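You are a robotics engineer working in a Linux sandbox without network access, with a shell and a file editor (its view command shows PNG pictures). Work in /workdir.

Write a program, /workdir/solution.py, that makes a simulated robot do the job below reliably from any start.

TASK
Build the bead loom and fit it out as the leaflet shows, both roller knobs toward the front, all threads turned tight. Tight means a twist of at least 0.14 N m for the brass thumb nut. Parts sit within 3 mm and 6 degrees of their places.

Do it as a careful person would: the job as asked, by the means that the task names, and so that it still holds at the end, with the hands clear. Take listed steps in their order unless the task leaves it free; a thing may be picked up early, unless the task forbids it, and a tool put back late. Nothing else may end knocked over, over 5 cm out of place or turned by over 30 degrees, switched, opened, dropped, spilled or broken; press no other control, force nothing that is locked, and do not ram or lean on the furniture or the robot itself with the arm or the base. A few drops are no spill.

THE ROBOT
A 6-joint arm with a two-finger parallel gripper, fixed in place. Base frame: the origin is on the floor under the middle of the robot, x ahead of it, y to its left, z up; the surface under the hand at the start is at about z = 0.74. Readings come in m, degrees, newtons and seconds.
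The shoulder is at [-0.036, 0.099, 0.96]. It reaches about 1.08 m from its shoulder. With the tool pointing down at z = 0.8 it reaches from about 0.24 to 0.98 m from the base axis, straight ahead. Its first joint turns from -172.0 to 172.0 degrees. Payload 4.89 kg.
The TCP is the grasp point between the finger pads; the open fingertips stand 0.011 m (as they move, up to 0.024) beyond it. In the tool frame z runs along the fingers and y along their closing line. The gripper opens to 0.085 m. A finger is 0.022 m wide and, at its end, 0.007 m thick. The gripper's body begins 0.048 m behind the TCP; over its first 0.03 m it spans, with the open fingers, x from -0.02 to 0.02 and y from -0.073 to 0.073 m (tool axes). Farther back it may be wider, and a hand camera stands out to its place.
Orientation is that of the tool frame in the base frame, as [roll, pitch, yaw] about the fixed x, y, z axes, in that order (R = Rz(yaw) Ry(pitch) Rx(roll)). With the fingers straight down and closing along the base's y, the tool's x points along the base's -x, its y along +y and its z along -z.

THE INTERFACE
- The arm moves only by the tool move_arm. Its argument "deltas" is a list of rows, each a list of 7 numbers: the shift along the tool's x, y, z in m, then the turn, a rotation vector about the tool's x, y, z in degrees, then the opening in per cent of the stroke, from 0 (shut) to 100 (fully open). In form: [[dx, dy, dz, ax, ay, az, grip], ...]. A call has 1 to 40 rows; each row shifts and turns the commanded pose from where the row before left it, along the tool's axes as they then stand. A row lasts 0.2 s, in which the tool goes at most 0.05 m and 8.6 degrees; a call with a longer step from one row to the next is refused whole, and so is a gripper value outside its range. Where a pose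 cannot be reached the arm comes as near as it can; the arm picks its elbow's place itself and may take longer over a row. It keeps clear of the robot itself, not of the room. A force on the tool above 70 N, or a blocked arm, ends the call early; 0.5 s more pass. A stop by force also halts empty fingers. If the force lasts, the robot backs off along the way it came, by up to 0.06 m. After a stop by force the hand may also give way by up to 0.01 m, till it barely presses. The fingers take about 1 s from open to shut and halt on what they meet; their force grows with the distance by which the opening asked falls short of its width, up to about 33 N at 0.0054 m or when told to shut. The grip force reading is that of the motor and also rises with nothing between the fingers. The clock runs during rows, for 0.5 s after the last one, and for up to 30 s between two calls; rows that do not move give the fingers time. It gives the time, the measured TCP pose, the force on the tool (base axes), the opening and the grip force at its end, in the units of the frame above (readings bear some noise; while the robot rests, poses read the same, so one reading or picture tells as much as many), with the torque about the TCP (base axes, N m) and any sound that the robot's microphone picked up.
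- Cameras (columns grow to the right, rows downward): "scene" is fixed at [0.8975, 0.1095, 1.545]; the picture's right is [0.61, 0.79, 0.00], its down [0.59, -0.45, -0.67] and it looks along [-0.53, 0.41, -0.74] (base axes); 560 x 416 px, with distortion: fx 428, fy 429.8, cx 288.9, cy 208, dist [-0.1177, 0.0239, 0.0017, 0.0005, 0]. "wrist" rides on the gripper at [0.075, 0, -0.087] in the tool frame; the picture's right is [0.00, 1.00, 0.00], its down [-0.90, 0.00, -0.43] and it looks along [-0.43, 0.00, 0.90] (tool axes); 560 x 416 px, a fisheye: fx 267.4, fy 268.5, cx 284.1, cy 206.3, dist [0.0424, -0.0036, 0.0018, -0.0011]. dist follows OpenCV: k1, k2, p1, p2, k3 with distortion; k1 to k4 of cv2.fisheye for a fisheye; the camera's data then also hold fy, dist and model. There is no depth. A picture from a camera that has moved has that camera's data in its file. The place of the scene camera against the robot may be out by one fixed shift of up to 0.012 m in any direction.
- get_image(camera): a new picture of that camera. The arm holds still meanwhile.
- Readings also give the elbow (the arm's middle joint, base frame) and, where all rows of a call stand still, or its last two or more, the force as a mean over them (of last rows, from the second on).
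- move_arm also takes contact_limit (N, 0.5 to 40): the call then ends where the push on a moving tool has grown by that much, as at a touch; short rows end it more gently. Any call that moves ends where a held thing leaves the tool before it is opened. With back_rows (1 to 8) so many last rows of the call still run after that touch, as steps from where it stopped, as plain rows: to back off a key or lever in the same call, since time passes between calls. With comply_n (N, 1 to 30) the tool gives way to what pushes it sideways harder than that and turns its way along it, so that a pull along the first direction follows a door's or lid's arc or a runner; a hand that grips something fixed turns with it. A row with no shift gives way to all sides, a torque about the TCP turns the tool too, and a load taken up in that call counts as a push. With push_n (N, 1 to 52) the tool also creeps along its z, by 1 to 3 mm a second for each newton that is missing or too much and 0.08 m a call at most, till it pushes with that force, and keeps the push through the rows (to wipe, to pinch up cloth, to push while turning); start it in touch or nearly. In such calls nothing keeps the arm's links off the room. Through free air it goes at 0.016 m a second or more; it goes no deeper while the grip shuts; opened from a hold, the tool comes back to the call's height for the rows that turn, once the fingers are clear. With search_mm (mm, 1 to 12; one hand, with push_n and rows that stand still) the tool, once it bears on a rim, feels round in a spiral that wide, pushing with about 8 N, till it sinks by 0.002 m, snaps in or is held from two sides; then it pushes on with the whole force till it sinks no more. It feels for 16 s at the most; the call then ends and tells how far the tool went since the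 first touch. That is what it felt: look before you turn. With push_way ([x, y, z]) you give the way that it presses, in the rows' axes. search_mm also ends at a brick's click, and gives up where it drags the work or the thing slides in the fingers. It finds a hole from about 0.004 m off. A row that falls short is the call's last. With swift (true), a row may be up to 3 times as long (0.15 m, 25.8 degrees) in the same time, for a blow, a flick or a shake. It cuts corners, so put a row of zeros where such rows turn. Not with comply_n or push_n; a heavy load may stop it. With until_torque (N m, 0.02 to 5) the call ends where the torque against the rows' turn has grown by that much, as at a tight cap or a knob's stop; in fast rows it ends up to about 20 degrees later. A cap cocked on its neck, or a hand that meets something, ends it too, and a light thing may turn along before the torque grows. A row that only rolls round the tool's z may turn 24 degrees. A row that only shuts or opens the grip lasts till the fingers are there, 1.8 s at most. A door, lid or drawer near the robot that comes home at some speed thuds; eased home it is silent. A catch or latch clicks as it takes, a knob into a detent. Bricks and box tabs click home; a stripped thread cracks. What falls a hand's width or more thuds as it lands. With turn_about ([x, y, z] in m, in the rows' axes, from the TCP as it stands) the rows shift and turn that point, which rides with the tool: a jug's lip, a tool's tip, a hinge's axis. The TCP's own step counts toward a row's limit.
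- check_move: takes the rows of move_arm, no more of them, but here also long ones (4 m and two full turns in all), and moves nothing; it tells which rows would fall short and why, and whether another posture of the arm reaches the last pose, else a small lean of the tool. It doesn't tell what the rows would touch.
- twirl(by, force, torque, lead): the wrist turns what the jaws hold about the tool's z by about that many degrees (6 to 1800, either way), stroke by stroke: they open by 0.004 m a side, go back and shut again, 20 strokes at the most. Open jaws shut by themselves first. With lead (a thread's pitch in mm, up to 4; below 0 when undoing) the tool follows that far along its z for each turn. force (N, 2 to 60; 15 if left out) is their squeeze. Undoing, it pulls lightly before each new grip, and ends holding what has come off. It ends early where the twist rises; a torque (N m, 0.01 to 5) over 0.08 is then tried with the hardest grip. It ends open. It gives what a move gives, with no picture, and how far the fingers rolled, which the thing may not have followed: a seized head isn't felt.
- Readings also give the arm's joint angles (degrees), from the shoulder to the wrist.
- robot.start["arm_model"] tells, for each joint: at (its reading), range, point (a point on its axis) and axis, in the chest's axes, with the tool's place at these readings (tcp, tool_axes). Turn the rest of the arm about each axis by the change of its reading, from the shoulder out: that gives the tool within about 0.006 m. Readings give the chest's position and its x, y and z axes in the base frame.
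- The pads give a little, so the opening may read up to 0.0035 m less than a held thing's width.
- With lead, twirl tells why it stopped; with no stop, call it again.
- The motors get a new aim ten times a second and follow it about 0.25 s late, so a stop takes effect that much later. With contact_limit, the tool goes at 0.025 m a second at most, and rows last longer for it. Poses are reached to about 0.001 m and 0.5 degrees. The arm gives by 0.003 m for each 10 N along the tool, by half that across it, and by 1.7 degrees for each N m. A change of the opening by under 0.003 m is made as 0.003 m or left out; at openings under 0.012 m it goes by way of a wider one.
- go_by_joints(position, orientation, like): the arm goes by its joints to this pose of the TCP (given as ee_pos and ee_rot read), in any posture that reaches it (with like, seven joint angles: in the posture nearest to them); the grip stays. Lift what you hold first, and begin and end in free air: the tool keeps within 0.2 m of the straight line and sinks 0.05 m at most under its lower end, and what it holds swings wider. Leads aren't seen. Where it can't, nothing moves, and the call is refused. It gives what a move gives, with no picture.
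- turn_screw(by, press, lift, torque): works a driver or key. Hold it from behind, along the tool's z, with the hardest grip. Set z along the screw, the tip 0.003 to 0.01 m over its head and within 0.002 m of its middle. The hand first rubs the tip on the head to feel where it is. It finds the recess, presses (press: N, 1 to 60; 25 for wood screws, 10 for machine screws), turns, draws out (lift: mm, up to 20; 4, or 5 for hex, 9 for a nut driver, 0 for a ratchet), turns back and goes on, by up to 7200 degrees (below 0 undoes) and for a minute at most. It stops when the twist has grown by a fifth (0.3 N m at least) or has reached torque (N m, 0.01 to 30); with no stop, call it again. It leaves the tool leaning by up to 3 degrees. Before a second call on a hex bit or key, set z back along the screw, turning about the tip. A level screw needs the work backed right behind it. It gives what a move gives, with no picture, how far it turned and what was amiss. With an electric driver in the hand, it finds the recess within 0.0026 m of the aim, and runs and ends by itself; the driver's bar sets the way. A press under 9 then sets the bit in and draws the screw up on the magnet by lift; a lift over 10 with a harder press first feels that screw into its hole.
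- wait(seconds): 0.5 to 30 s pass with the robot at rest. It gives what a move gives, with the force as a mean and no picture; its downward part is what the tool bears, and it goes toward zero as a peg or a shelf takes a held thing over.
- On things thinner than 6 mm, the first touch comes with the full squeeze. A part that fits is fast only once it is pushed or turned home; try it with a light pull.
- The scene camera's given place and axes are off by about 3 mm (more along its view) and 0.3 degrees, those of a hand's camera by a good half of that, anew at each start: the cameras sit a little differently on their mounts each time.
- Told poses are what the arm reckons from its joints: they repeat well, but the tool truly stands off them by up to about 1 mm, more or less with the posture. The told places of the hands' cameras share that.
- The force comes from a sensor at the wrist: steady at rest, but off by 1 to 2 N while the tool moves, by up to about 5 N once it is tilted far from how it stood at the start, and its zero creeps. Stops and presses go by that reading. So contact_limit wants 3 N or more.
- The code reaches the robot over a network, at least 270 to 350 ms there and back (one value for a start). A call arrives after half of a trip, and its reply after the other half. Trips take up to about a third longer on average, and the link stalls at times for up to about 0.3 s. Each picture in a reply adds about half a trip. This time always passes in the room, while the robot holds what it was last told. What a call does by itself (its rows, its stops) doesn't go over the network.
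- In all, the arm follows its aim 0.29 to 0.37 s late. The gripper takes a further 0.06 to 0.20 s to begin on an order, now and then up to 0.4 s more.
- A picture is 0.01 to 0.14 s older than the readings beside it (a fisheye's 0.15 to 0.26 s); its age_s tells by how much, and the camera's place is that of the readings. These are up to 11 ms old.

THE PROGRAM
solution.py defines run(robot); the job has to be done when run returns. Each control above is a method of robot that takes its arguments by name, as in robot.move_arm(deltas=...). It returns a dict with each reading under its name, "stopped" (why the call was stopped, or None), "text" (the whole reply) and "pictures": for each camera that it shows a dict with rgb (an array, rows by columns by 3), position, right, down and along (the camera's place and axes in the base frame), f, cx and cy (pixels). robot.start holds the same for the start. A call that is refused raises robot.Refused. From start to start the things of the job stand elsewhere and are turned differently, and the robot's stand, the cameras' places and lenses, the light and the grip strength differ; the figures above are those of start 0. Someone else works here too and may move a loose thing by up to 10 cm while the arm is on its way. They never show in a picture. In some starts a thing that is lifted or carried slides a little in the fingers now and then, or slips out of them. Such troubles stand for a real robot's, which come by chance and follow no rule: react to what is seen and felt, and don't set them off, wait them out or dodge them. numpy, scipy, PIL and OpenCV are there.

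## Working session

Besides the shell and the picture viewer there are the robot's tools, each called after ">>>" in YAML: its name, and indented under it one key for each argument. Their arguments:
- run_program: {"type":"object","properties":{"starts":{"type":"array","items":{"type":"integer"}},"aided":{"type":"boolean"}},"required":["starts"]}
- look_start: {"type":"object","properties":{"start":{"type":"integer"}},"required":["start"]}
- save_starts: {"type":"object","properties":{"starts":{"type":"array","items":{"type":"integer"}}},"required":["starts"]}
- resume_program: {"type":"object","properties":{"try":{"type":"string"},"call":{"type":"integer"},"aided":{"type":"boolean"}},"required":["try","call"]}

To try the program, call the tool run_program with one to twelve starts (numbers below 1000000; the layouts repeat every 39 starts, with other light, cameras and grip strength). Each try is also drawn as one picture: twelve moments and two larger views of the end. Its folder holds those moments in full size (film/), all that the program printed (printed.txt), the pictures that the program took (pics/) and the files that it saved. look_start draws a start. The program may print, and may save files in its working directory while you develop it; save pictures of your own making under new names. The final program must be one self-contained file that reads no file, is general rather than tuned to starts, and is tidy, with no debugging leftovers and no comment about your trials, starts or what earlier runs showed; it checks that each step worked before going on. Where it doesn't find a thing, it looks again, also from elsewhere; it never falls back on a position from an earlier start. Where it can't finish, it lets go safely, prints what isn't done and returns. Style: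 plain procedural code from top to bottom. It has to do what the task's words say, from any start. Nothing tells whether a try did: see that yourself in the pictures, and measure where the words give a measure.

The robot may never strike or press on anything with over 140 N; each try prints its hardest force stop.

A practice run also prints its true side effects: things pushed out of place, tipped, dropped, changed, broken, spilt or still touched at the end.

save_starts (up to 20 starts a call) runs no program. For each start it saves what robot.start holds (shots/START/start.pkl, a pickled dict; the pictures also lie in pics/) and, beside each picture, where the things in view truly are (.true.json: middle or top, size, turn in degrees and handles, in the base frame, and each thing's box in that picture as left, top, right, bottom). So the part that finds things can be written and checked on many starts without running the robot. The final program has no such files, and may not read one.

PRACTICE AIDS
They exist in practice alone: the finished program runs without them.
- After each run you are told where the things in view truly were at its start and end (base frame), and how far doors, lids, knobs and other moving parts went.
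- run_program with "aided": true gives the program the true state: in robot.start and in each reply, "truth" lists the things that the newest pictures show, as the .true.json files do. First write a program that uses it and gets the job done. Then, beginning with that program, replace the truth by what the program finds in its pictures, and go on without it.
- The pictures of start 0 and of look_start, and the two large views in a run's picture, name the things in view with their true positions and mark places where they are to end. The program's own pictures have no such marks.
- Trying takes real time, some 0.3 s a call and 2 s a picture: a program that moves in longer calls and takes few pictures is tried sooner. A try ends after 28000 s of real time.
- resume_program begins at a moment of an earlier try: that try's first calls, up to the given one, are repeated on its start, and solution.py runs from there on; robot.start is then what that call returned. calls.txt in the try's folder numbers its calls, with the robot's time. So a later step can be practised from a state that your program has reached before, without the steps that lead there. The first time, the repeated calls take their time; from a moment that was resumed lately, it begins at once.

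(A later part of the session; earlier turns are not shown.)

```bash
cd /workdir; cat src/kin.py src/mot.py src/look.py
```

```text
# ---------------------------------------------------------------- the arm's kinematics

# Against the first joint's angle: the least angle of the second at which the elbow clears the mast.
ELBOW_CLEAR = [0, 40, 75, 90, 110, 120], [-25, -16, -12, -7, 0, 12]

arm = Record(grip=100, held=None)


def learn_arm(start):
    """Take the joint axes of the arm, in the base frame, from the start's reading."""
    spec = start["arm_model"]
    chest = pose(start["chest position"], np.transpose(start["chest axes"]))
    arm.used = [i for i, (low, high) in enumerate(spec["range"]) if high > low]
    arm.home = np.radians(spec["at"])[arm.used]
    arm.limits = np.radians(spec["range"])[arm.used]
    arm.pivots = carry(chest, np.array(spec["point"])[arm.used])
    arm.axes = unit(np.array(spec["axis"])[arm.used] @ chest[:3, :3].T)
    arm.tool = chest @ pose(spec["tcp"], Rotation.from_matrix(np.transpose(spec["tool_axes"])).as_matrix())


def forward(joints):
    """The tool's pose, and a point and the direction of each joint's axis."""
    turns = Rotation.from_rotvec(arm.axes * (joints - arm.home)[:, None]).as_matrix()
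    T, pivots, axes = np.eye(4), [], []
    for R, pivot, axis in zip(turns, arm.pivots, arm.axes):
        pivots.append(carry(T, pivot))
        axes.append(T[:3, :3] @ axis)
        T = T @ pose(pivot - R @ pivot, R)
    return T @ arm.tool, np.array(pivots), np.array(axes)


def outward(T):
    """The level direction from the arm's first axis to a pose."""
    return unit((T[:3, 3] - arm.pivots[0]) * [1, 1, 0])


def joints_for(goal):
    """Joint angles for a tool pose in the start's posture, or None if it is out of easy reach."""
    wrist = goal @ shift(z=-(arm.tool[:3, 3] - arm.pivots[4]) @ arm.tool[:3, 2])
    if not 0.25 < np.linalg.norm(wrist[:3, 3] - arm.pivots[0]) < 0.93:
        return None
    joints = arm.home.copy()
    joints[0] += np.radians(bearing(outward(wrist)) - bearing(outward(arm.tool)))
    twist = forward(joints)[0][:3, :3].T @ goal[:3, :3]
    joints[5] += np.arctan2(twist[1, 0] - twist[0, 1], twist[0, 0] + twist[1, 1])
    for _ in range(20):
        T, pivots, axes = forward(joints)
        error = difference(T, goal)
        if np.abs(error).max() < 5e-4:
            joints[5] = (joints[5] + np.pi) % (2 * np.pi) - np.pi
            spare = np.minimum(joints - arm.limits[:, 0], arm.limits[:, 1] - joints)
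            easy = np.all(np.degrees(spare) > [5, 5, 12, 5, 5, 5]) and np.sin(joints[4]) > 0.4
            easy &= np.degrees(joints[1]) > np.interp(np.degrees(joints[0]), *ELBOW_CLEAR)
            easy &= np.linalg.norm((goal[:3, 3] - arm.pivots[0])[:2]) > 0.275
            return joints if easy else None
        J = np.hstack([np.cross(axes, T[:3, 3] - pivots), axes])
        step = np.linalg.solve(J @ J.T + 1e-5 * np.eye(6), J @ error)
        joints += step * min(1, 0.5 / np.abs(step).max())
    return None


def upright(x, y, z, facing):
    """The tool pointing down, its camera looking toward the bearing `facing`."""
    return shift(x, y, z) @ turn(Z, facing) @ turn(Y, 180)


# ---------------------------------------------------------------- keeping clear

BOX = np.array(list(itertools.product((0, 1), repeat=3)))
CRUISE, HIGH = 0.93, 1.14


def ground(points):
    """The height of the table, or of the board on it, under each point."""
    heights = np.full(points.shape[:-1], TABLE)
    for thing in world.things:
        if thing.name in BOARDS:
            board = SHAPES[thing.name].solids[0]
            over = np.all(np.abs(carry(inverse(thing.pose), points)[..., :2]) < board.half[:2] + MM, -1)
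            heights = np.maximum(heights, over * (thing.pose[2, 3] + board.at[2] + board.half[2]))
    return heights


def obstacles(without=None):
    """Points on all that is known to stand on the table."""
    points = [world.tall]
    for thing in world.things:
        if thing is not without and thing is not arm.held:
            shape = SHAPES[thing.name]
            if thing.name != "tray":
                points.append(carry(thing.pose, shape.points))
    return np.vstack(points)


def room(T, blocks, points, over_ground=True):
    """How far blocks, riding on the pose T, stay from the points and the ground (0.02 at most)."""
    corners = carry(T, (blocks[:, :1] + BOX * (blocks[:, 1:] - blocks[:, :1])).reshape(-1, 3))
    near = np.all((points > corners.min(0) - 0.02) & (points < corners.max(0) + 0.02), 1)
    local = carry(inverse(T), points[near])
    least = min(0.02, np.min(corners[:, 2] - ground(corners))) if over_ground else 0.02
    for low, high in blocks:
        least = min(least, np.maximum(low - local, local - high).max(1).min(initial=1))
    return least


def hand_room(T, gap, points):
    return min(room(T, hand_blocks(gap), points), room(T, WRIST_BLOCKS, points) - 0.005)


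def posture(T):
    """Joint angles for a tool pose if the arm's links clear table, walls and leaflet there, else None."""
    joints = joints_for(T)
    if joints is None:
        return None
    pivots = forward(joints)[1]
    wrist = carry(T, -0.24 * Z)
    links = np.vstack([np.linspace(a, b, 6) for a, b in zip(pivots[2:5], [*pivots[3:5], wrist])])
    if links[:, 2].min() < TABLE + 0.14 or cdist(links, world.tall).min(initial=1) < 0.08:
        return None
    if T[2, 2] > -0.95 and cv2.pointPolygonTest(world.fence, tuple(wrist[:2]), True) < -0.13:
        return None
    return joints


def within_reach(T):
    """The pose, shifted toward the middle of the arm's reach as far as is needed; or None."""
    way = outward(T) * np.sign(0.6 - np.linalg.norm(T[:2, 3]))
    for step in np.arange(0, 0.2, 0.02):
        if posture(pose(step * way) @ T) is not None:
            return pose(step * way) @ T
    return None


def between(A, B, pace, degrees):
    """Even steps from A to B, with B but without A."""
    step = difference(A, B)
    n = int(max(np.linalg.norm(step[:3]) / pace, np.degrees(np.linalg.norm(step[3:])) / degrees)) + 1
    return [nudged(A, step * k / n) for k in range(1, n + 1)]


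def crossing(A, B, bow):
    """Poses from A to B that turn as the joints would, on a straight line or bowed like their arc."""
    first, last = joints_for(A), joints_for(B)
    if first is None or last is None:
        return [B]
    poses = []
    for t in np.linspace(0, 1, int(np.abs(last - first).max() / 0.3) + 2)[1:-1]:
        T, straight = forward(first + t * (last - first))[0], A[:3, 3] + t * (B[:3, 3] - A[:3, 3])
        poses.append(pose(straight + bow * (T[:3, 3] - straight) * [1, 1, 0], T[:3, :3]))
    return poses + [B]


def passable(path, points):
    """Whether the arm can follow these poses, from where it is, without touching anything."""
    blocks = [hand_blocks(arm.gap), hand_blocks(arm.grip * STROKE / 100), WRIST_BLOCKS]
    if arm.held:
        load = carry(arm.hold, SHAPES[arm.held.name].points)
        blocks.append([(load.min(0), load.max(0))])
    blocks, joints = np.vstack(blocks), arm.joints
    for A, B in zip([arm.pose] + path, path):
        for T in between(A, B, 0.03, 20):
            before, joints = joints, posture(T)
            if joints is None or abs(joints[5] - before[5]) > 2:
                return False
            at_end = min(np.linalg.norm(T[:2, 3] - end[:2, 3]) for end in (arm.pose, path[-1])) < 0.003
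            if room(T, blocks, points) < (0.001 if at_end else 0.012):
                return False
    return True


def route(goal):
    """Poses that lead to the goal through free air, or None."""
    points = obstacles()
    low = not arm.held and min(arm.pose[2, 3], goal[2, 3]) > 0.84
    for height in [0] * int(low) + [CRUISE, 0.89, 1.0, 1.1]:
        A, B = (within_reach(shift(z=max(0, height - T[2, 3])) @ T) for T in (arm.pose, goal))
        if A is not None and B is not None:
            for bow in (0.5, 0, 1, -0.5):
                path = [A] + crossing(A, B, bow) + [goal]
                if passable(path, points):
                    return path
    return None


# ---------------------------------------------------------------- moving

def note(reply):
    """Take over the readings of a reply."""
    arm.pose = pose(reply["ee_pos"], Rotation.from_euler("xyz", reply["ee_rot"], degrees=True).as_matrix())
    arm.joints = np.radians(reply["joint angles"])[arm.used]
    arm.gap = reply["finger_gap"]
    arm.time = reply["time"]  # dev
    return reply


def rows_along(path, pace):
    rows, here = [], arm.pose
    for goal, length in zip(path, np.broadcast_to(pace, len(path))):
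        for T in between(here, goal, length, 8):
            step = difference(np.eye(4), inverse(here) @ T)
            rows.append([*step[:3].tolist(), *np.degrees(step[3:]).tolist(), float(arm.grip)])
            here = T
    return rows


def move(*path, pace=0.045, **options):
    """Go through these poses on straight lines, at one pace (m a row) or one each; give the last reply."""
    rows = rows_along(path, pace)
    for first in range(0, len(rows), 40):
        reply = note(arm.robot.move_arm(deltas=rows[first:first + 40], **options))
        if reply["stopped"]:
            log("   stopped:", reply["stopped"][:70], reply["contact_force"])  # dev
            break
    return reply


def travel(goal):
    """Go to a pose through free air."""
    path = route(goal)
    if path is None:
        raise Setback("there is no free way for the arm")
    reply = move(*path)
    if reply["stopped"] or distance(arm.pose, goal) > 0.005:
        log("   short:", reply["text"][:200], goal[:3, 3], np.degrees(joints_for(goal)))  # dev
        raise Setback("the arm did not arrive")


def stand(rows=1, **options):
    """Rows that don't move the tool."""
    return note(arm.robot.move_arm(deltas=[[0, 0, 0, 0, 0, 0, float(arm.grip)]] * rows, **options))


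def set_jaws(gap):
    """Open or shut the fingers where they are."""
    arm.grip = min(100, 100 * gap / STROKE)
    stand()


# ---------------------------------------------------------------- looking round

def snap():
    """A view from where the hand is; its pose is also the finest reading of the tool's."""
    view = as_view(arm.robot.get_image(camera="wrist")["pictures"]["wrist"], arm.gap)
    arm.pose = view.tool
    record(view)  # dev
    return view


def look_from(tools):
    """Views from those of these tool poses that the arm can get to, the nearest first."""
    views, arm.grip = [], 100
    left = [(T, joints_for(T)) for T in tools if T is not None]
    while left:
        efforts = [np.linalg.norm((joints - arm.joints) * [3, 3, 3, 1, 1, 1]) for _, joints in left]
        try:
            travel(left.pop(int(np.argmin(efforts)))[0])
            views.append(snap())
        except Setback as setback:
            print("A view was left out:", setback)
    return views


def look_round(place, height, count):
    """Views from evenly spread sides, with the hand over a place."""
    first = bearing(outward(pose(place))) + 90 / count
    return look_from([within_reach(upright(*place[:2], height, first + 360 * k / count)) for k in range(count)])


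def look_over(places, height, times):
    """Views from this height that show each of the places (x, y, z) so often, from different sides."""
    step = max(0.03, np.ptp(places[:, :2], axis=0).max() / 16)
    spots = lattice((places.min(0) + places.max(0)) / 2, np.ptp(places[:, :2], axis=0).max() / 2 + 0.24, step)
    spots = spots[cdist(spots, places[:, :2]).min(1) < 0.24]
    tools = np.array([upright(0, 0, height, facing) for facing in range(0, 360, 30)])
    tools = np.vstack([shift(*spot) @ tools for spot in spots])
    leaning = [nudged(T, np.r_[0, 0, 0, 0.4 * np.cross(outward(T), Z)]) for T in tools if 0.9 < np.hypot(*T[:2, 3]) < 1.1]
    tools = np.vstack([tools, np.reshape(leaning, (-1, 4, 4))])
    eyes = tools @ MOUNT
    rays = places - eyes[:, None, :3, 3]
    local = unit(rays @ eyes[:, :3, :3])
    worth = in_sight(world.sample_view, carry(world.sample_view.pose, local)) * local[..., 2] * unit(rays)[..., 2] ** 2
    rays, wanted, chosen, points = unit(rays), np.full(len(places), 0.55 * times), [], obstacles()
    gains = np.minimum(worth, wanted).sum(1)
    while gains.max() > 0.02 * len(places) * min(1, 100 / len(places)):
        best = gains.argmax()
        if posture(tools[best]) is None or hand_room(tools[best], STROKE, points) < 0.015:
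            gains[best] = worth[best] = 0
            continue
        chosen.append(tools[best])
        wanted = np.maximum(wanted - np.minimum(worth[best], 0.6), 0)
        apart = np.linalg.norm(rays - rays[best], axis=2) / 0.6
        worth = worth * np.where(worth[best] > 0, np.minimum(apart, 1), 1)
        gains = np.minimum(worth, wanted).sum(1)
    return look_from(chosen)


def raised_points(views):
    """Points well above the table, from features that two of the views share."""
    sift, features, points = cv2.SIFT_create(contrastThreshold=0.02), [], []
    for view in views:
        pixels = overhead_pixels(view)
        grey = np.clip(sample(view.image[..., 1], pixels), 0, 255).astype(np.uint8)
        keys, codes = sift.detectAndCompute(grey, cv2.erode(sample(view.free, pixels), np.ones((9, 9))))
        rays = unit(np.c_[(np.array([k.pt for k in keys]) - CANVAS / 2) / CANVAS_FOCUS, -np.ones(len(keys))])
        features.append((view.pose[:3, 3], rays, codes))
    for (p, rays_p, codes_p), (q, rays_q, codes_q) in itertools.combinations(features, 2):
        for match, second in cv2.BFMatcher().knnMatch(codes_p, codes_q, k=2):
            a, b = rays_p[match.queryIdx], rays_q[match.trainIdx]
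            if match.distance < 0.8 * second.distance and angle(a, b) > 4:
                s, t, miss = np.linalg.solve(np.c_[a, -b, unit(np.cross(a, b))], q - p)
                if abs(miss) < 0.003 and TABLE + 0.025 < (p + s * a)[2] < 1.1:
                    points.append(p + s * a)
    points = np.reshape(points, (-1, 3))
    return points[np.sum(cdist(points, points) < 0.03, 1) > 4]


def leaflet_sheet(points):
    """Points all over the standing A3 leaflet, with a margin, given some of its features; or None."""
    points = points[points[:, 2] > TABLE + 0.05]
    best = points[:0]
    for a, b, c in np.random.default_rng(0).choice(points, (500, 3)) if len(points) else []:
        normal = unit(np.cross(b - a, c - a))
        on = points[np.abs((points - a) @ normal) < 0.006]
        if 0.1 < abs(normal[2]) < 0.8 and len(on) > len(best):
            best = on
    if len(best) < 25 or np.ptp(best[:, 2]) < 0.08:
        return None
    middle = best.mean(0)
    normal = np.linalg.svd(best - middle, full_matrices=False)[2][2]
    normal *= np.sign(normal[2])
    along = unit(np.cross(Z, normal))
    up = np.cross(normal, along)
    left, right = np.percentile((best - middle) @ along, [1, 99])
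    foot = middle + up * (TABLE - middle[2]) / up[2] + 0.008 * normal
    return np.array([foot + u * along + v * up for v in np.arange(0, 0.32, 0.012)
                     for u in np.arange(min(left, right - 0.42) - 0.01, max(right, left + 0.42) + 0.02, 0.012)])


def find_bed():
    """Find the bed from high up, first where the hand is and then from elsewhere."""
    views = []
    for place in [arm.pose[:3, 3]] + [carry(turn(Z, b), 0.6 * X) for b in (40, -20, 90, -60)]:
        views += look_round(place, HIGH, 3)
        world.sample_view = views[0]
        for bed in search("bed", views, lattice(0 * X, 1.0, 0.008), 2, []):
            calibrate([bed], views)
            bed = examine("bed", bed.pose, views, [])
            log("bed", round(bed.score, 2), bed.pose[:3, 3])  # dev
            if bed.score > 0.45:
                return bed, views
            remount(np.eye(4), views)
    raise Setback("the bed was not found")


def outline_table():
    """Mark what is surely table top, and what is surely free of walls."""
    corners = np.vstack([carry(t.pose, SHAPES[t.name].edges) for t in world.things if t.name in BOARDS])
    world.table = cv2.convexHull(corners[:, :2].astype(np.float32))
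    world.fence = cv2.convexHull(np.vstack([corners, 0 * X])[:, :2].astype(np.float32))


def survey_table():
    """Find bed, trays and leaflet, and learn how the camera sits on the hand."""
    bed, views = find_bed()
    world.things, world.bed, place = [bed], bed, bed.pose[:3, 3]
    for away in (0.0, 0.12, -0.12):
        views += look_round(place + away * outward(bed.pose), HIGH, 6)
        bed.pose = search("bed", views[-6:], lattice(place, 0.12, 0.008), 1, [])[0].pose
        calibrate([bed], views[-6:])
        remount(world.mount_error, views)
        trays = [t for t in search("tray", views, lattice(place, 0.55, 0.008), 2, [bed]) if t.score > 0.25]
        raised = raised_points(views)
        sheet = leaflet_sheet(raised)
        log("trays", [round(t.score, 2) for t in trays], "raised", len(raised), sheet is None or len(sheet))  # dev
        if len(trays) == 2 and sheet is not None:
            break
    else:
        raise Setback("the trays or the leaflet were not found")
    world.things += trays
    world.tall = sheet
    world.raised = raised  # dev
    outline_table()
    near = look_round(bed.pose[:3, 3], 0.91, 5)
    calibrate([bed], views[-6:] + near)
    bed.pose = examine("bed", bed.pose, near, []).pose
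    log("mount", difference(np.eye(4), world.mount_error) * 1e3, bed.pose[:3, 3], bearing(bed.pose[:3, 0]))  # dev
    return near


def work_area(margin, step):
    """Places on the table within a margin of the bed and the trays, short of the leaflet."""
    places = lattice(world.bed.pose[:3, 3], 0.6 + margin, step)
    spots = np.c_[places, np.full(len(places), TABLE + 0.015)]
    boards = [depth_outside(SHAPES[t.name].solids[0], carry(inverse(t.pose), spots))
              for t in world.things if t.name in BOARDS]
    spots = spots[np.min(boards, 0) < margin]
    return spots[cKDTree(world.tall[:, :2]).query(spots[:, :2])[0] > 0.012]
```

```bash
cd /workdir; cat src/grip.py src/plan.py src/track.py
```

```text
# ---------------------------------------------------------------- planning grasps

def pinch(closing, width, across, at=(0, 0, 0)):
    """Two opposite faces of a part: a frame between them with y across, their distance and half sizes."""
    return pose(np.array(at) * MM) @ swing(Y, closing), width * MM, np.array(across) * MM / 2


def round_pinches(width, length):
    return [(turn(Z, a), width * MM, np.array([4, length]) * MM / 2) for a in range(0, 180, 15)]


PINCHES = {
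    "cheek": [pinch(Y, 18, (57, 63)), pinch(X, 57, (18, 63)), pinch(Z, 63, (57, 18))],
    "bridge": [pinch(X, 20, (64, 12), (-16.5, 0, 0)), pinch(Z, 12, (20, 64), (-16.5, 0, 0))]
              + [pinch(Y, 17.5, (32, 12), (10, y, 0)) for y in (-42.25, 42.25)]
              + [pinch(X, 53, (17.5, 12), (0, y, 0)) for y in (-42.25, 42.25)],
    "comb": [pinch(X, 6, (48, 22)), pinch(Y, 48, (6, 22)), pinch(Z, 22, (6, 48))],
    "roller": round_pinches(24, 64),
    "tin": round_pinches(45.5, 26),
    "needle case": round_pinches(14.5, 60),
    "red spool": round_pinches(26, 36),
    "blue spool": round_pinches(26, 36),
    "nut": round_pinches(22, 14),
}
PAD = np.array([(x, 0, -z) for x in np.arange(-10.5, 11) for z in np.arange(0.5, 26)]) * MM
PAD_WORTH = np.minimum(np.minimum(0.011 - np.abs(PAD[:, 0]), -PAD[:, 2]) / 0.003, 1)
OFFSETS = np.array([0, -4, 4, -8, 8, -12, 12, -18, 18]) * MM
TIP_SPARE, RELEASE, APPROACH = 0.0015, 0.004, 0.04


def grasps(thing, goal, straight):
    """Ways to grip a thing where it lies and hold it at a goal (with the tool upright, if `straight`).

    Each is (merit, the tool's pose in the thing's axes, the width gripped); the best come first.
    """
    found, depths = [], np.arange(0.003, 0.0245, 0.0005)
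    floor = carry(goal, SHAPES[thing.name].points)[:, 2].min()
    floor = max(floor, ground(goal[:3, 3]))
    for (frame, width, half), pitch, side in itertools.product(PINCHES[thing.name], range(0, 360, 15), (0, 180)):
        A = frame @ turn(Y, pitch) @ turn(Z, side)
        here, there = thing.pose @ A, goal @ A
        leans = np.array([angle(here[:3, 2], -Z), angle(there[:3, 2], -Z)])
        if leans.max() > 68 or straight and leans[1] > 1 or abs(here[2, 1]) > 0.45 or abs(there[2, 1]) > 0.3:
            continue
        to_face = inverse(frame) @ A
        entry = np.abs(to_face[[0, 2], 2]) @ half
        tip = np.array([(x, y * (width / 2 + d), 0) for x in (-0.011, 0.011) for y in (-1, 1) for d in (0, 0.012)])
        for offset in OFFSETS[np.abs(OFFSETS) < (half[0] / 3 if straight else 1)]:
            tips = np.c_[0 * depths + offset, 0 * depths, depths - entry]
            corners = carry(here, tips[:, None] + tip)
            spare = np.minimum(corners[..., 2] - ground(corners), carry(there, tips[:, None] + tip)[..., 2] - floor)
            for place in tips[np.cumprod(spare.min(1) > (TIP_SPARE if straight else TIP_SPARE / 2)) > 0][::-4][:5]:
                pad = carry(to_face, PAD + place)
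                touch = PAD_WORTH * np.all(np.abs(pad[:, [0, 2]]) < half, 1)
                if touch.sum() > 6:
                    lever = np.linalg.norm(carry(frame, touch @ pad / touch.sum())[:2])
                    merit = np.log(min(touch.sum(), 300)) - lever / 0.025 - width / 0.1 - np.sum((leans / 60) ** 2) \
                        - 3 * abs(here[2, 1]) - 3 * abs(there[2, 1]) - abs(offset) / 0.1
                    found.append((merit, A @ pose(place - fingertip(width) * Z), width))
    return sorted(found, key=lambda f: -f[0])


def backed_off(T, length):
    """A tool pose drawn back as nearly upward as the fingers can slide along what they straddle."""
    return pose(length * unit(Z - T[2, 1] * T[:3, 1])) @ T


def room_to_work(T, width, slack, rise, points):
    """The hand's room at a pose, open and shut, if the arm can reach it from above; else none."""
    joints = posture(T) if hand_room(T, width, points[:0]) > TIP_SPARE / 3 else None
    above = None if joints is None else posture(backed_off(T, rise))
    if above is None or abs(joints[5] - above[5]) > 1:
        return -1
    stages = [(T, width)] + [(backed_off(T, length), width + 2 * slack) for length in (0, 0.02)]
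    beside = min(room(P, hand_blocks(gap), points, False) for P, gap in stages)
    return min(beside, room(T, WRIST_BLOCKS, points) - 0.005)


def plan_transfer(thing, goals, rise, straight=False, sequel=None):
    """The best way to take a thing to one of these goals, which differ only in place and heading.

    sequel: a test that the thing must pass once it is at the goal.
    """
    points, own = obstacles(thing), carry(thing.pose, SHAPES[thing.name].points)
    best, failures, verdicts = None, 0, {}
    for merit, grasp, width in grasps(thing, goals[0], straight) if goals else []:
        if best and merit < best.merit + 0.05 or failures > 25:
            break
        T = thing.pose @ grasp
        options = [(merit - cost - max(0, 0.005 - space) / 0.004, slack) for slack, cost in ((0.007, 0), (0.004, 0.25))
                   for space in [room_to_work(T, width, slack, APPROACH, points)] if space > 0.0015]
        if not options or room(T, hand_blocks(width + 0.004), own, False) < MM:
            continue
        merit, slack = max(options)
        failures += 1
        for rank, goal in enumerate(goals):
            if best and merit - 0.002 * rank < best.merit + 0.05:
                break
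            space = room_to_work(goal @ grasp, width, RELEASE, rise, points) if verdicts.get(rank, True) else 0
            total = merit - 0.002 * rank - max(0, 0.005 - space) / 0.004
            if space > 0.0015 and (not best or total > best.merit):
                if rank not in verdicts:
                    verdicts[rank] = not sequel or supposing(thing, goal, sequel)
                if verdicts[rank]:
                    best = Record(merit=total, grasp=grasp, width=width, slack=slack, goal=goal)
    return best


def supposing(thing, T, test):
    """The outcome of a test on a thing, supposing that it lay at this pose."""
    actual, thing.pose = thing.pose, T
    outcome = bool(test(thing))
    thing.pose = actual
    return outcome


def resting_places(thing, up):
    """Poses, with this axis up, on free and level places of the table or a tray; the handiest first."""
    T = swing(up, Z)
    body = carry(T, SHAPES[thing.name].edges)
    spots = work_area(0.12, 0.012)
    spots = spots[[cv2.pointPolygonTest(world.table, tuple(s[:2]), True) > 0.015 for s in spots]]
    spots[:, 2] = ground(spots)
    points = obstacles(thing)
    tree = cKDTree(points[points[:, 2] > TABLE + 0.0095, :2])
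    reach = np.linalg.norm(spots[:, :2] - arm.pivots[0][:2], axis=1)
    merit = np.minimum(tree.query(spots[:, :2])[0], 0.08) - 0.3 * np.maximum(np.abs(reach - 0.56) - 0.12, 0) \
        - 0.02 * np.linalg.norm(spots - thing.pose[:3, 3], axis=1)
    chosen, goals = [], []
    for spot in spots[np.argsort(-merit)]:
        if len(chosen) < 8 and spot[2] < TABLE + 0.012 and all(np.linalg.norm(spot - s) > 0.035 for s in chosen):
            count = len(goals)
            for heading in range(0, 360, 20):
                P = pose(spot - body[:, 2].min() * Z) @ turn(Z, heading)
                rim = carry(P, body[::3] + 0.007 * unit(body[::3] * [1, 1, 0]))
                if np.all(np.abs(ground(rim) - spot[2]) < MM) and tree.query(rim[:, :2])[0].min() > 0.006:
                    goals.append(P @ T)
            chosen += [spot] * (len(goals) > count)
    return goals


def plan_set_down(thing, ups, sequel=None):
    """The best way to put a thing on a free place with one of these axes up, the first if it can be."""
    for up in ups:
        plan = plan_transfer(thing, resting_places(thing, up), APPROACH, sequel=sequel)
        if plan:
            return plan
    return None


# ---------------------------------------------------------------- the leaflet's steps

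POCKET, RECESS, HOLE, ROD = 6, 6, 13, 82
CHEEK_TOP = 63 - POCKET
OUTWARD = {1: np.eye(4), -1: turn(Z, 180)}
KNOB_FRONT = pose(axes=np.transpose([Z, X, Y]))
AXLE_REST = np.array([13, 0, 19.3]) * MM


def seat(name, at, entry, axes=np.eye(4), hosts=()):
    """A part's place in the bed's axes, and how far above it the part first meets the loom (mm)."""
    return Record(name=name, local=pose(np.array(at) * MM) @ axes, entry=entry * MM, hosts=hosts, part=None)


FITTINGS = [seat("tin", (0, -25, 13 - RECESS), RECESS), seat("needle case", (46, 44, 30 - HOLE), HOLE),
            seat("blue spool", (0, 44, 18), 23), seat("red spool", (-46, 44, 18), 23)]
CHEEKS = {(x, y): seat("cheek", (108 * x, 42 * y, CHEEK_TOP - 31.5), ROD + POCKET, OUTWARD[x]) for x, y in CORNERS}
ROLLERS = [seat("roller", (121 * x, 0, CHEEK_TOP - 12.2), 24.2, KNOB_FRONT, [CHEEKS[x, -1], CHEEKS[x, 1]])
           for x in OUTWARD]
BRIDGES = {x: seat("bridge", (108.5 * x, 0, CHEEK_TOP + 6), ROD - CHEEK_TOP, OUTWARD[x]) for x in OUTWARD}
NUTS = [seat("nut", (92 * x, 42 * y, CHEEK_TOP + 19), ROD - CHEEK_TOP - 12) for x, y in CORNERS]
COMBS = [seat("comb", (92 * x, 0, CHEEK_TOP + 14), 9, OUTWARD[x], [BRIDGES[x]]) for x in OUTWARD]
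SEATS = [*FITTINGS, *CHEEKS.values(), *ROLLERS, *BRIDGES.values(), *NUTS, *COMBS]
HOVER = 0.008


def seat_pose(place):
    """Where a part is to sit, going by the bed or by the parts that take it."""
    T = world.bed.pose @ place.local
    if place.name == "roller":
        front, back = (carry(host.part.pose, AXLE_REST) for host in place.hosts)
        return pose([*(front + back)[:2] / 2, T[2, 3]], swing(T[:3, 2], (back - front) * [1, 1, 0])[:3, :3] @ T[:3, :3])
    if place.name == "comb":
        return place.hosts[0].part.pose @ inverse(place.hosts[0].local) @ place.local
    return T


def upright_axis(name):
    return X if name == "roller" else Z


def plan_seating(thing, place):
    """The best way to take a thing straight to its seat, if it stands upright."""
    if angle(thing.pose[:3, :3] @ upright_axis(thing.name), Z) > (25 if thing.name == "bridge" else 5):
        return None
    step = {"cheek": 360, "bridge": 360, "roller": 360, "comb": 180}.get(thing.name, 30)
    goals = [seat_pose(place) @ turn(Z, heading) for heading in range(0, 360, step)]
    return plan_transfer(thing, goals, max(APPROACH, place.entry + HOVER), True)


def plan_righting(thing, place):
    """The best way to set a thing down upright, so that it can be seated from there."""
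    return plan_set_down(thing, [upright_axis(thing.name)], lambda t: plan_seating(t, place))


def lying_axes(thing):
    """The axes that could point up if a thing were put down about as it lies; the nearest first."""
    axes = [X] if thing.name == "roller" else [X, Z, -Z] if SHAPES[thing.name].solids[0].round else [X, -X, Y, -Y, Z, -Z]
    return sorted(axes, key=lambda axis: -thing.pose[2, :3] @ axis)[:-1] or axes


def plan_turning(thing, place):
    """The best way to put a thing down so that it can be set upright from there."""
    return plan_set_down(thing, lying_axes(thing), lambda t: plan_righting(t, place))


# ---------------------------------------------------------------- keeping track of the parts

def seated_parts():
    return [place.part for place in SEATS if place.part]


def loose_parts(name=None):
    return [t for t in world.things if t.name in PARTS and name in (None, t.name) and t not in seated_parts()]


def besides(thing):
    return [t for t in world.things if t is not thing]


def missing():
    counts = {name: count - sum(t.name == name for t in world.things) for name, count in PARTS.items()}
    return {name: count for name, count in counts.items() if count}


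def seek(views, places, effort):
    """Seek the missing parts at these places."""
    for name, count in missing().items():
        found = [t for t in search(name, views, places[:, :2], count, world.things, effort) if t.score > SURE]
        log("found", name, *[f"{t.score:.2f} {t.pose[:3, 3]} {angle(t.pose[:3, 2], Z):.0f}" for t in found])  # dev
        world.things += found
        if name in HOLDERS and not any(t.name == HOLDERS[name] for t in world.things):
            world.things += [Record(name=HOLDERS[name], pose=t.pose) for t in found]


def take_stock(views):
    """Find the fixtures and the parts of the kit."""
    views = views + look_over(work_area(0.1, 0.04), 0.91, 3)
    places = work_area(0.11, 0.004)
    world.things += [t for t in search("comb block", views, places[:, :2], 1, world.things) if t.score > SURE]
    for effort in (1, 4):
        seek(views, places, effort)


def look_closely(thing):
    """Look at a part from near by and fit it anew; forget it if it is not there."""
    place = thing.pose[:3, 3]
    views = look_over(place + 0.015 * np.array([0 * X, X, -X, Y, -Y]), max(0.85, place[2] + 0.08), 4)
    world.things = besides(thing)
    tried = [polish(examine(thing.name, thing.pose, views, world.things), views, world.things)]
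    tried += search(thing.name, views, lattice(place, 0.02, 0.002), 1, world.things, 2)
    best = max(tried, key=lambda t: t.score)
    log("close", thing.name, np.array([t.score for t in tried]), difference(thing.pose, best.pose)[:3] * 1e3, round(angle(best.pose[:3, 2], Z)))  # dev
    if best.score < SURE:
        raise Setback(f"the {thing.name} is not where it was")
    best.studied = True
    world.things.append(best)


def review(place, radius, margin=0.11, effort=2):
    """Look over the work area round a place; fit the loose parts there anew and seek the missing ones."""
    coarse, fine = (spots[np.linalg.norm(spots[:, :2] - place[:2], axis=1) < radius]
                    for spots in (work_area(margin, min(0.04, radius / 5)), work_area(margin, 0.004)))
    if not len(coarse):
        return
    views = look_over(coarse, 0.91, 3 + effort // 4)
    for thing in loose_parts():
        if np.linalg.norm(thing.pose[:2, 3] - place[:2]) < radius:
            again = examine(thing.name, thing.pose, views, besides(thing))
            again = again if again.score > 0.9 * thing.score else polish(again, views, besides(thing))
            log("   refit", thing.name, round(again.score, 2), difference(thing.pose, again.pose)[:3] * 1e3) if again.score < 0.4 or distance(again.pose, thing.pose) > 0.002 else None  # dev
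            if again.score < SURE:
                world.things.remove(thing)
            elif not thing.studied or distance(again.pose, thing.pose) > 0.0015:
                vars(thing).update(vars(again))
    seek(views, fine, effort)


def shift_bed(T):
    """Take a new pose for the bed, with all that sits on it."""
    change = T @ inverse(world.bed.pose)
    for thing in [world.bed] + seated_parts():
        thing.pose = change @ thing.pose


def review_loom():
    """Find the bed anew; give the views of it."""
    bed = world.bed
    views = look_round(bed.pose[:3, 3], 0.98, 4)
    best = examine("bed", bed.pose, views, seated_parts())
    if best.score < 0.45:
        starts = guesses("bed", (Z, 180), views, lattice(bed.pose[:3, 3], 0.13, 0.006), 6, [])
        best = max([best] + [examine("bed", T, views, []) for T in starts], key=lambda t: t.score)
    log("review loom", round(best.score, 2), difference(bed.pose, best.pose) * 1e3)  # dev
    shift_bed(best.pose if best.pose[:3, 0] @ bed.pose[:3, 0] > 0 else best.pose @ turn(Z, 180))
    return views


def glimpse(thing, view, give, reaches=(6, 5, 4, 3, 2, 2, 1.5), axes=np.eye(3)):
    """A thing's pose as one view refines it, and how well that view bears it out."""
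    others = besides(thing)
    T = fit(thing.name, thing.pose, [view], others, np.array(give), reaches, axes)
    return T, support(thing.name, T, [view], others)


def check_neighbours(view, thing):
    """Make sure that the loose parts round a thing are still where they were seen."""
    for other in loose_parts():
        if other is not thing and distance(other.pose, thing.pose) < 0.16:
            if len(visible_edges(other.name, other.pose, view, besides(other))[0]) > 40:
                score = glimpse(other, view, [0.001] * 3 + [0.03] * 3, NARROW)[1]
                log("   neighbour", other.name, round(score, 2)) if score < 0.25 else None  # dev
                if score < 0.1 and not other.doubted:
                    other.doubted = True
                    raise Setback(f"a {other.name} near by has been moved")
```

```bash
cd /workdir; cat src/job.py src/devlog.py dev.py; cat mon.txt | tail -20
```

```text
# ---------------------------------------------------------------- handling the parts

QUICK, GENTLE, CREEP = 0.005, 0.0015, 0.001


def track_load():
    if arm.held:
        arm.held.pose = arm.pose @ arm.hold


def lift_clear():
    """Lift the held thing off its seat or from between its neighbours."""
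    thing = arm.held
    track_load()
    body, points = carry(thing.pose, SHAPES[thing.name].points), obstacles()
    beside = points[cKDTree(body[:, :2]).query(points[:, :2])[0] < 0.008]
    height = max(0.025, beside[:, 2].max(initial=0) + 0.008 - body[:, 2].min())
    reply = move(raised(arm.pose, 0.015), raised(arm.pose, height), pace=[0.004, 0.012])
    track_load()
    if reply["stopped"]:
        raise Setback(f"the {thing.name} did not come up")


def pick_up(thing, plan):
    """Grip a thing as planned and lift it clear."""
    arm.grip = min(100, 100 * (plan.width + 2 * plan.slack) / STROKE)
    travel(backed_off(thing.pose @ plan.grasp, APPROACH))
    view = snap()
    T, score = glimpse(thing, view, [0.002, 0.002, 0.0002, 0.003, 0.003, 0.05])
    log("pick", thing.name, round(score, 2), difference(thing.pose, T) * 1e3)  # dev
    if score < 0.2 or distance(T, thing.pose) > 0.005:
        raise Setback(f"the {thing.name} is not where it was")
    check_neighbours(view, thing)
    thing.pose, goal = T, T @ plan.grasp
    move(backed_off(goal, APPROACH - 0.006), backed_off(goal, 0.003), goal, pace=[QUICK, QUICK, GENTLE], contact_limit=4)
    if distance(arm.pose, goal) > 0.003:
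        raise Setback(f"the fingers met something on their way to the {thing.name}")
    set_jaws(0)
    log("   gap", arm.gap, round(plan.width, 4), difference(goal, arm.pose) * 1e3)  # dev
    if not plan.width - 0.004 < arm.gap < plan.width + 0.002:
        raise Setback(f"the fingers did not close squarely on the {thing.name}")
    ideal = inverse(plan.grasp)
    arm.hold = nudged(ideal, difference(ideal, inverse(arm.pose) @ thing.pose) * [1, 0, 1, 0, 1, 0])
    arm.held, arm.width = thing, plan.width
    lift_clear()


def check_hold(view):
    """See how the held thing sits in the fingers now."""
    thing, axes = arm.held, arm.pose[:3, :3]
    track_load()
    expected = thing.pose
    T, score = glimpse(thing, view, [0.001, 0.0003, 0.0003, 0.005, 0.01, 0.005], NARROW, axes)
    log("hold", thing.name, round(score, 2), difference(arm.hold, inverse(arm.pose) @ T) * 1e3)  # dev
    score *= 1.15
    for drop, pitch in itertools.product((0, 0.004, 0.009), (0, -0.15, 0.15)):
        thing.pose = nudged(expected, np.r_[-drop * Z, pitch * axes[:, 1]])
        slipped, other = glimpse(thing, view, [0.004, 0.0003, 0.004, 0.005, 0.15, 0.005], WIDE, axes)
        log("     free", round(other, 2), difference(arm.hold, inverse(arm.pose) @ slipped) * 1e3) if drop == pitch == 0 or other > score else None  # dev
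        if other > score:
            T, score = slipped, other
    thing.pose, arm.hold = T, inverse(arm.pose) @ T


def let_go():
    """Open the fingers a little and draw them back."""
    track_load()
    arm.held = None
    set_jaws(max(arm.gap, arm.width) + 2 * RELEASE + MM)
    move(backed_off(arm.pose, 0.015), backed_off(arm.pose, APPROACH), pace=[QUICK, 0.012])


def set_down(goal):
    """Put the held thing down at a pose."""
    thing = arm.held
    travel(raised(goal @ inverse(arm.hold), APPROACH - 0.015))
    view = snap()
    check_hold(view)
    check_neighbours(view, thing)
    T = goal @ inverse(arm.hold)
    if room_to_work(T, arm.width, RELEASE, APPROACH, obstacles()) < 0:
        raise Setback(f"the {thing.name} has slid in the fingers")
    move(raised(T, 0.02), raised(T, 0.005), raised(T, -0.004), pace=[QUICK, QUICK, CREEP], contact_limit=3.5)
    log("   down", difference(T, arm.pose) * 1e3)  # dev
    if distance(arm.pose, T) > 0.006:
        raise Setback(f"the {thing.name} met something on its way down")
    let_go()
    thing.pose, thing.studied = goal, True


def put_aside():
    """Put the held thing down on a free place, in whatever way the grip allows."""
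    thing, points = arm.held, obstacles()
    for up in [upright_axis(thing.name)] + lying_axes(thing):
        for goal in resting_places(thing, up):
            T = goal @ inverse(arm.hold)
            if angle(T[:3, 2], -Z) < 65 and room_to_work(T, arm.width, RELEASE, APPROACH, points) > 0.003:
                return set_down(goal)
    lay_down()


def lay_down():
    """Lower the held thing until it touches, over a free place if there is a way to one, and let it go."""
    thing = arm.held
    for goal in resting_places(thing, lying_axes(thing)[0]):
        over = pose([*goal[:2, 3], 0.86], thing.pose[:3, :3]) @ inverse(arm.hold)
        if route(over):
            move(*route(over))
            break
    move(raised(arm.pose, TABLE - arm.pose[2, 3]), pace=0.003, contact_limit=4)
    let_go()
    world.things.remove(thing)


# ---------------------------------------------------------------- building the loom

def check_loom(view, place):
    """Fit the bed, and the parts that make a seat, anew."""
    T, score = glimpse(world.bed, view, [0.003, 0.003, 0.0002, 0.001, 0.001, 0.02])
    log("loom", round(score, 2), difference(world.bed.pose, T) * 1e3)  # dev
    if score < 0.2 or distance(T, world.bed.pose) > 0.004:
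        raise Setback("the bed is not where it was")
    shift_bed(T)
    for host in place.hosts:
        host.part.pose, score = glimpse(host.part, view, [0.0004, 0.0004, 0.0001, 0.001, 0.001, 0.008], NARROW)
        log("   host", round(score, 2), difference(host.local, inverse(T) @ host.part.pose) * 1e3)  # dev


def work_down(T, entry):
    """Lower the tool to this pose, feeling for the way where the held thing bears on a rim."""
    searched = 1
    while True:
        above = arm.pose[2, 3] - T[2, 3]
        stages = [(entry + 0.003, QUICK), (entry - 0.003, GENTLE), (0.009, QUICK), (-0.004, CREEP)]
        stages = [(h, pace) for k, (h, pace) in enumerate(stages) if h < min([above] + [g for g, _ in stages[:k]])]
        reply = move(*(raised(T, h) for h, _ in stages), pace=[pace for _, pace in stages], contact_limit=4)
        log("   lowered", difference(T, arm.pose) * 1e3, reply["contact_force"])  # dev
        above = arm.pose[2, 3] - T[2, 3]
        if above < 0.003:
            return
        if above > searched - 0.002:
            raise Setback(f"the {arm.held.name} did not go into its seat")
        searched = above
        reply = stand(3, push_n=9, search_mm=2.5)
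        log("   searched", difference(T, arm.pose) * 1e3, reply["contact_force"], reply["text"].split("\n")[-1])  # dev
        T = pose([*arm.pose[:2, 3], T[2, 3]], T[:3, :3])
        if arm.pose[2, 3] - T[2, 3] < 0.001:
            return


def screw_down(T, entry):
    """Set the held nut on its rod and turn it tight."""
    reply = move(raised(T, entry + 0.003), raised(T, 0), pace=[QUICK, CREEP], contact_limit=4)
    log("   nut lowered", difference(T, arm.pose) * 1e3, reply["contact_force"])  # dev
    for _ in range(4):
        reply = note(arm.robot.twirl(by=1800, torque=0.2, lead=1))
        log("   twirl", difference(T, arm.pose) * 1e3, reply["stopped"], reply["text"])  # dev
        if reply["stopped"]:
            break


def seat_part(place, goal):
    """Put the held thing into its seat, at about this pose, and see that it sits there."""
    thing = arm.held
    heading = inverse(seat_pose(place)) @ goal
    travel(raised(goal @ inverse(arm.hold), place.entry + HOVER + 0.004))
    view = snap()
    check_hold(view)
    check_loom(view, place)
    goal = seat_pose(place) @ heading
    T = goal @ inverse(arm.hold)
    if room_to_work(T, arm.width, RELEASE, place.entry + HOVER, obstacles()) < 0 or angle(T[:3, 2], -Z) > 12:
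        raise Setback(f"the {thing.name} has slid in the fingers")
    move(raised(T, place.entry + HOVER), pace=0.003)
    if thing.name == "nut":
        screw_down(T, place.entry)
    else:
        work_down(T, place.entry)
    let_go()
    thing.pose = goal
    thing.pose, score = glimpse(thing, snap(), [0.0007, 0.0007, 0.003, 0.03, 0.03, 0.03])
    log("seated", thing.name, round(score, 2), difference(goal, thing.pose) * 1e3)  # dev
    thing.pose = goal
    place.part = thing


def gap_between(thing, name, T):
    """The level distance between a thing and a part of this name at the pose T."""
    body = carry(T, SHAPES[name].points)
    return cKDTree(body[:, :2]).query(carry(thing.pose, SHAPES[thing.name].edges)[:, :2])[0].min()


def next_move(place):
    """The part to handle next for this seat, the plan for it, and whether that seats it."""
    goal = seat_pose(place)
    things = sorted(loose_parts(place.name), key=lambda t: angle(t.pose[:3, :3] @ upright_axis(t.name), Z))
    in_the_way = [t for t in loose_parts() if gap_between(t, place.name, goal) < 0.008]
    things = [t for t in things if t in in_the_way] or things
    if all(t in things[:1] for t in in_the_way):
        for planner, thing in itertools.product((plan_seating, plan_righting, plan_turning), things):
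            plan = planner(thing, place)
            if plan:
                return thing, plan, planner is plan_seating
    crowding = {t: min(gap_between(t, place.name, T) for T in [goal] + [s.pose for s in things if s is not t])
                for t in loose_parts()}
    for thing in sorted(crowding, key=lambda t: crowding[t] - (t in in_the_way)):
        plan = crowding[thing] < 0.07 and plan_set_down(thing, [upright_axis(thing.name)] + lying_axes(thing))
        if plan:
            return thing, plan, False
    raise Setback(f"there is no way to take a {place.name}")


def free_hand():
    """Get the hand empty and clear of things, whatever went before."""
    for put in (put_aside, put_aside, lay_down):
        stand()
        if arm.held and arm.grip == 0 and arm.gap < 0.6 * arm.width:
            world.things.remove(arm.held)
            arm.held = None
        if arm.held:
            try:
                lift_clear()
                put()
            except Setback as setback:
                print("Setback:", setback)
                log("SETBACK in free_hand", setback)  # dev
    if arm.grip == 0:
        set_jaws(arm.gap + 2 * RELEASE + MM)
    if arm.pose[2, 3] < CRUISE - 0.05:
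        move(backed_off(arm.pose, APPROACH), pace=0.008)


def recover():
    """After a setback: free the hand and look at how things stand."""
    place = arm.pose[:3, 3]
    free_hand()
    if np.linalg.norm(place[:2] - world.bed.pose[:2, 3]) < 0.2:
        review_loom()
    review(place, 0.15)
    if missing():
        review(place, 2)


def fill(place):
    """Bring a part to this seat, trying anew after each setback."""
    setbacks = 0
    for _ in range(30):
        try:
            if not loose_parts(place.name):
                review(world.bed.pose[:3, 3], 2, 0.15 + 0.04 * setbacks, 4)
            thing, plan, seats = next_move(place)
            log("PLAN", seats, thing.name, thing.pose[:3, 3], round(plan.merit, 2), round(plan.width, 4), plan.grasp[:3, 3] * 1e3, "lean", round(angle((thing.pose @ plan.grasp)[:3, 2], -Z)), round(angle((plan.goal @ plan.grasp)[:3, 2], -Z)), plan.goal[:3, 3])  # dev
            if not thing.studied and (not seats or thing.name == "comb"):
                look_closely(thing)
                continue
            pick_up(thing, plan)
            if seats:
                return seat_part(place, plan.goal)
            set_down(plan.goal)
        except Setback as setback:
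            print("Setback:", setback)
            log("SETBACK", setback)  # dev
            setbacks += 1
            if setbacks > MOST_SETBACKS:
                break
            recover()
    raise Setback(f"the {place.name} could not be put in place")


MOST_SETBACKS = 2


def run(robot):
    arm.robot = robot
    arm.robot = Counted(robot)  # dev
    if not restore():  # dev
        learn_arm(robot.start)
        note(robot.start)
        take_stock(survey_table())
    for place in [CHEEKS[1, 1], CHEEKS[1, -1], ROLLERS[0], BRIDGES[1], NUTS[2], NUTS[3], COMBS[0]]:
        if not place.part:
            checkpoint()  # dev
            fill(place)


import pickle as _pk, time as _tm, os as _os
_t0, _n = _tm.time(), [0]
RESUME = None
def log(*a):
    np.set_printoptions(precision=1 if 0 else 4, suppress=True, linewidth=200)
    a = [np.round(x, 1) if isinstance(x, np.ndarray) and x.shape == (6,) else x for x in a]
    line = f"[{getattr(arm, 'time', 0):6.1f} {_tm.time() - _t0:5.0f} #{getattr(getattr(arm, 'robot', None), 'n', 0)} p{_n[0]}] " + " ".join(str(x) for x in a).replace("\n", " | ")
    if isinstance(getattr(arm, 'robot', None), Counted) and not _os.environ.get('STUB'):
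        with open('log.txt', 'a') as f: f.write(line + "\n")
    else: print(line, flush=True)
def _state():
    w = dict(vars(world)); v = w['sample_view']; w['sample_view'] = Record(**{**vars(v), 'maps': None, 'image': None, 'grey': None})
    return _pk.dumps(_plain(({k: x for k, x in vars(arm).items() if k != 'robot'}, w, [s.part for s in SEATS]), {}))
def _plain(x, seen):
    if isinstance(x, Record):
        if id(x) not in seen:
            seen[id(x)] = d = {'__r': 1}
            d.update({k: _plain(v, seen) for k, v in vars(x).items()})
        return seen[id(x)]
    if isinstance(x, dict): return {k: _plain(v, seen) for k, v in x.items()}
    if isinstance(x, (list, tuple)): return type(x)(_plain(v, seen) for v in x)
    return x
def _rich(x, seen):
    if isinstance(x, dict) and '__r' in x:
        if id(x) not in seen:
            seen[id(x)] = r = Record()
            vars(r).update({k: _rich(v, seen) for k, v in x.items() if k != '__r'})
        return seen[id(x)]
    if isinstance(x, dict): return {k: _rich(v, seen) for k, v in x.items()}
    if isinstance(x, (list, tuple)): return type(x)(_rich(v, seen) for v in x)
    return x
def _load(b):
    a, w, parts = _rich(_pk.loads(b), {})
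    vars(arm).update(a); vars(world).update(w)
    for s, p in zip(SEATS, parts): s.part = p
def record(view):
    _n[0] += 1
    if _os.environ.get('STUB'): return
    with open('shots.pkl', 'ab') as f:
        _pk.dump((arm.robot.last, arm.gap, arm.robot.n, world.mount_error, [(t.name, t.pose) for t in world.things], arm.held and (world.things.index(arm.held), arm.hold), arm.robot.truth), f)
def checkpoint():
    if not _os.environ.get('STUB'): open(f'state{arm.robot.n}.pkl', 'wb').write(_state())
    log('CHECKPOINT', sum(s.part is not None for s in SEATS))
def restore():
    if RESUME:
        _load(open(f'/workdir/runs/{RESUME[0]}/state{RESUME[1]}.pkl', 'rb').read()); arm.robot.n = RESUME[1]; note(arm.robot.start)
    return RESUME
class Counted:
    def __init__(self, robot):
        self.robot, self.n, self.Refused, self.start, self.truth = robot, 0, robot.Refused, robot.start, None
    def __getattr__(self, name):
        def call(**k):
            self.n += 1
            r = getattr(self.robot, name)(**k)
            if name == 'get_image':
                c = dict(r['pictures']['wrist']); c['rgb'] = cv2.imencode('.png', c['rgb'])[1]; self.last = c
            self.truth = r.get('truth', self.truth)
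            return r
        return call
import pickle,sys,time,glob,json,os
os.environ.setdefault('OPENBLAS_NUM_THREADS','1')
for _f in open('/workdir/src/ORDER').read().split()+['devlog']: exec(compile(open(f'/workdir/src/{_f}.py').read(),f'src/{_f}.py','exec'))
np.set_printoptions(precision=3,suppress=True,linewidth=170)
from u import save,grid,L,W,flow
NM={'bead loom bed':'bed','loom cheek':'cheek','loom bridge':'bridge','warp roller':'roller','warp comb':'comb','red thread spool':'red spool','blue thread spool':'blue spool','yellow needle case':'needle case','seed bead tin':'tin','brass thumb nut':'nut'}
def draw(v,things,s=3,crop=True,gain=1.0,pad=8):
    im=cv2.resize(np.clip(v.image*gain*(0.7+0.3*(v.free>0))[...,None],0,255).astype(np.uint8),None,fx=s,fy=s,interpolation=cv2.INTER_CUBIC);al=[]
    for t in things:
        P,_=outline(SHAPES[t.name],carry(inverse(t.pose),v.pose[:3,3]));uv=(project(v,carry(t.pose,P))+0.5)*s-0.5;al.append(uv)
        for u in uv: cv2.circle(im,(int(round(u[0])),int(round(u[1]))),0 if s<3 else 1,(0,255,0),-1)
    if crop:
        a=np.vstack(al);lo=np.maximum(a.min(0)-pad*s,0).astype(int);hi=np.maximum(a.max(0)+pad*s,lo+5).astype(int);im=im[lo[1]:hi[1],lo[0]:hi[0]]
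    return np.ascontiguousarray(im)
def data(f):
    tr,out,t=L(f);V=[]
    for tag,c,r in out:
        c['rgb']=cv2.imdecode(c['rgb'],1);v=as_view(c,r['finger_gap']);v.tag=tag;V.append(v)
    return tr,V
def centre(t): return carry(t.pose,np.array([0,0,{'bed':.031,'roller':-.007}.get(t.name,0)]))
def versus(t,tr):
    c=[x for x in tr if NM.get(x['name'])==t.name];tilt=angle(t.pose[:3,2],Z)
    if not c: return f'{t.name} {t.score:.2f} z{t.pose[2,3]*1e3:.0f} t{tilt:.0f}',False
    x=min(c,key=lambda x:np.linalg.norm(centre(t)-x['centre']));d=np.linalg.norm(centre(t)-x['centre'])*1e3;tt=x['tilt']
    if t.name=='roller': tilt=abs(tilt-90)
    if t.name in('nut','red spool','blue spool'): tilt=min(tilt,180-tilt);tt=min(tt,180-tt)
    if t.name=='nut' and d>15: return f'nut {t.score:.2f} z{t.pose[2,3]*1e3:.0f} t{tilt:.0f}',False
    yaw=(bearing(t.pose[:3,0])-x['yaw']+180)%360-180 if t.name in('bed','cheek','bridge') and tt<30 else 0
    bad=d>4 or abs(tilt-tt)>8 or abs(yaw)>5
    return f"{'**' if bad else ''}{t.name} {t.score:.2f} d{d:.1f}"+(f" t{tilt:.0f}/{tt}" if max(tilt,tt)>3 else '')+(f' yaw{yaw:.0f}' if abs(yaw)>2 else ''),bad
def load_survey(f):
    tr,shots,world.mount_error,th,world.tall,world.raised=L(f);V=[]
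    for c,gap,tag in shots:
        c=dict(c);c['rgb']=cv2.imdecode(c['rgb'],1);v=as_view(c,gap);v.tag=tag;V.append(v)
    world.things=[Record(name=n,pose=T,score=1) for n,T in th];world.bed=world.things[0];world.sample_view=V[0]
    return tr,V
def plan_map(V=(),k=900,extra=()):
    c=world.bed.pose[:2,3];im=np.full((k,k,3),255,np.uint8);f=lambda p:((p[...,:2]-c)*[1,-1]*k/1.3+k/2).astype(int)
    for p in f(world.tall): cv2.circle(im,tuple(p),1,(200,200,255),-1)
    for p in f(getattr(world,'raised',np.zeros((0,3)))): cv2.circle(im,tuple(p),1,(255,0,255),-1)
    for t in world.things:
        for p in f(carry(t.pose,SHAPES[t.name].edges)): cv2.circle(im,tuple(p),0,(0,0,0),-1)
    for v in V: cv2.arrowedLine(im,tuple(f(v.pose[:3,3])),tuple(f(v.tool[:3,3])),(255,0,0),1)
    cv2.circle(im,tuple(f(np.array([.06,0]))),8,(0,128,0),2)
    return im
def load_scene(f):
    tr,shots,world.mount_error,th,world.tall,world.raised=L(f+'/survey.pkl')
    world.things=[Record(name=n,pose=T,score=s) for n,T,s in L(f+'/things.pkl')];world.bed=world.things[0]
    st=L(f"shots/{int(f.split('start')[1])%39}/start.pkl");learn_arm(st);note(st);outline_table()
    c=dict(shots[0][0]);c['rgb']=cv2.imdecode(c['rgb'],1);world.sample_view=as_view(c,0.085)
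    return tr
def shots(run,first=1,last=9999):
    f=open(glob.glob(f'runs/{run}*')[0]+'/shots.pkl','rb');out={};k=0
    while True:
        try: c,gap,n,err,things,held,truth=pickle.load(f)
        except EOFError: return out
        k+=1
        if first<=k<=last:
            world.mount_error=err;c=dict(c);c['rgb']=cv2.imdecode(c['rgb'],1);v=as_view(c,gap);v.n=n;v.gap=gap;v.truth=truth;v.err=err
            v.things=[Record(name=a,pose=T) for a,T in things];v.held=None
            if held: v.held=v.things[held[0]];v.hold=held[1];v.held.pose=v.tool@held[1]
            out[k]=v
def overlay(v,s=3,box=(130,60,430,340),things=None):
    im=cv2.resize(np.clip(v.image,0,255).astype(np.uint8),None,fx=s,fy=s,interpolation=cv2.INTER_CUBIC)
    for t in things if things is not None else v.things:
        P,_=visible_edges(t.name,t.pose,v,[o for o in v.things if o is not t])
        for u in (project(v,carry(t.pose,P))+0.5)*s-0.5 if len(P) else []: cv2.circle(im,(int(round(u[0])),int(round(u[1]))),1 if s>2 else 0,(0,255,0),-1)
    return np.ascontiguousarray(im[box[1]*s:box[3]*s,box[0]*s:box[2]*s])
00:46:42 2081 
00:46:53 2082 
00:47:03 1149 
00:47:13 1110 
00:47:23 1111 
00:47:33 1113 
00:47:43 348 
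00:47:53 343 
00:48:03 733 
00:48:13 815 
00:48:23 898 
00:48:33 1015 
00:48:43 1019 
00:48:53 327 
00:49:03 756 
00:49:13 885 
00:49:23 309 
00:49:33 310 
00:49:44 311 
00:49:54 314 
```

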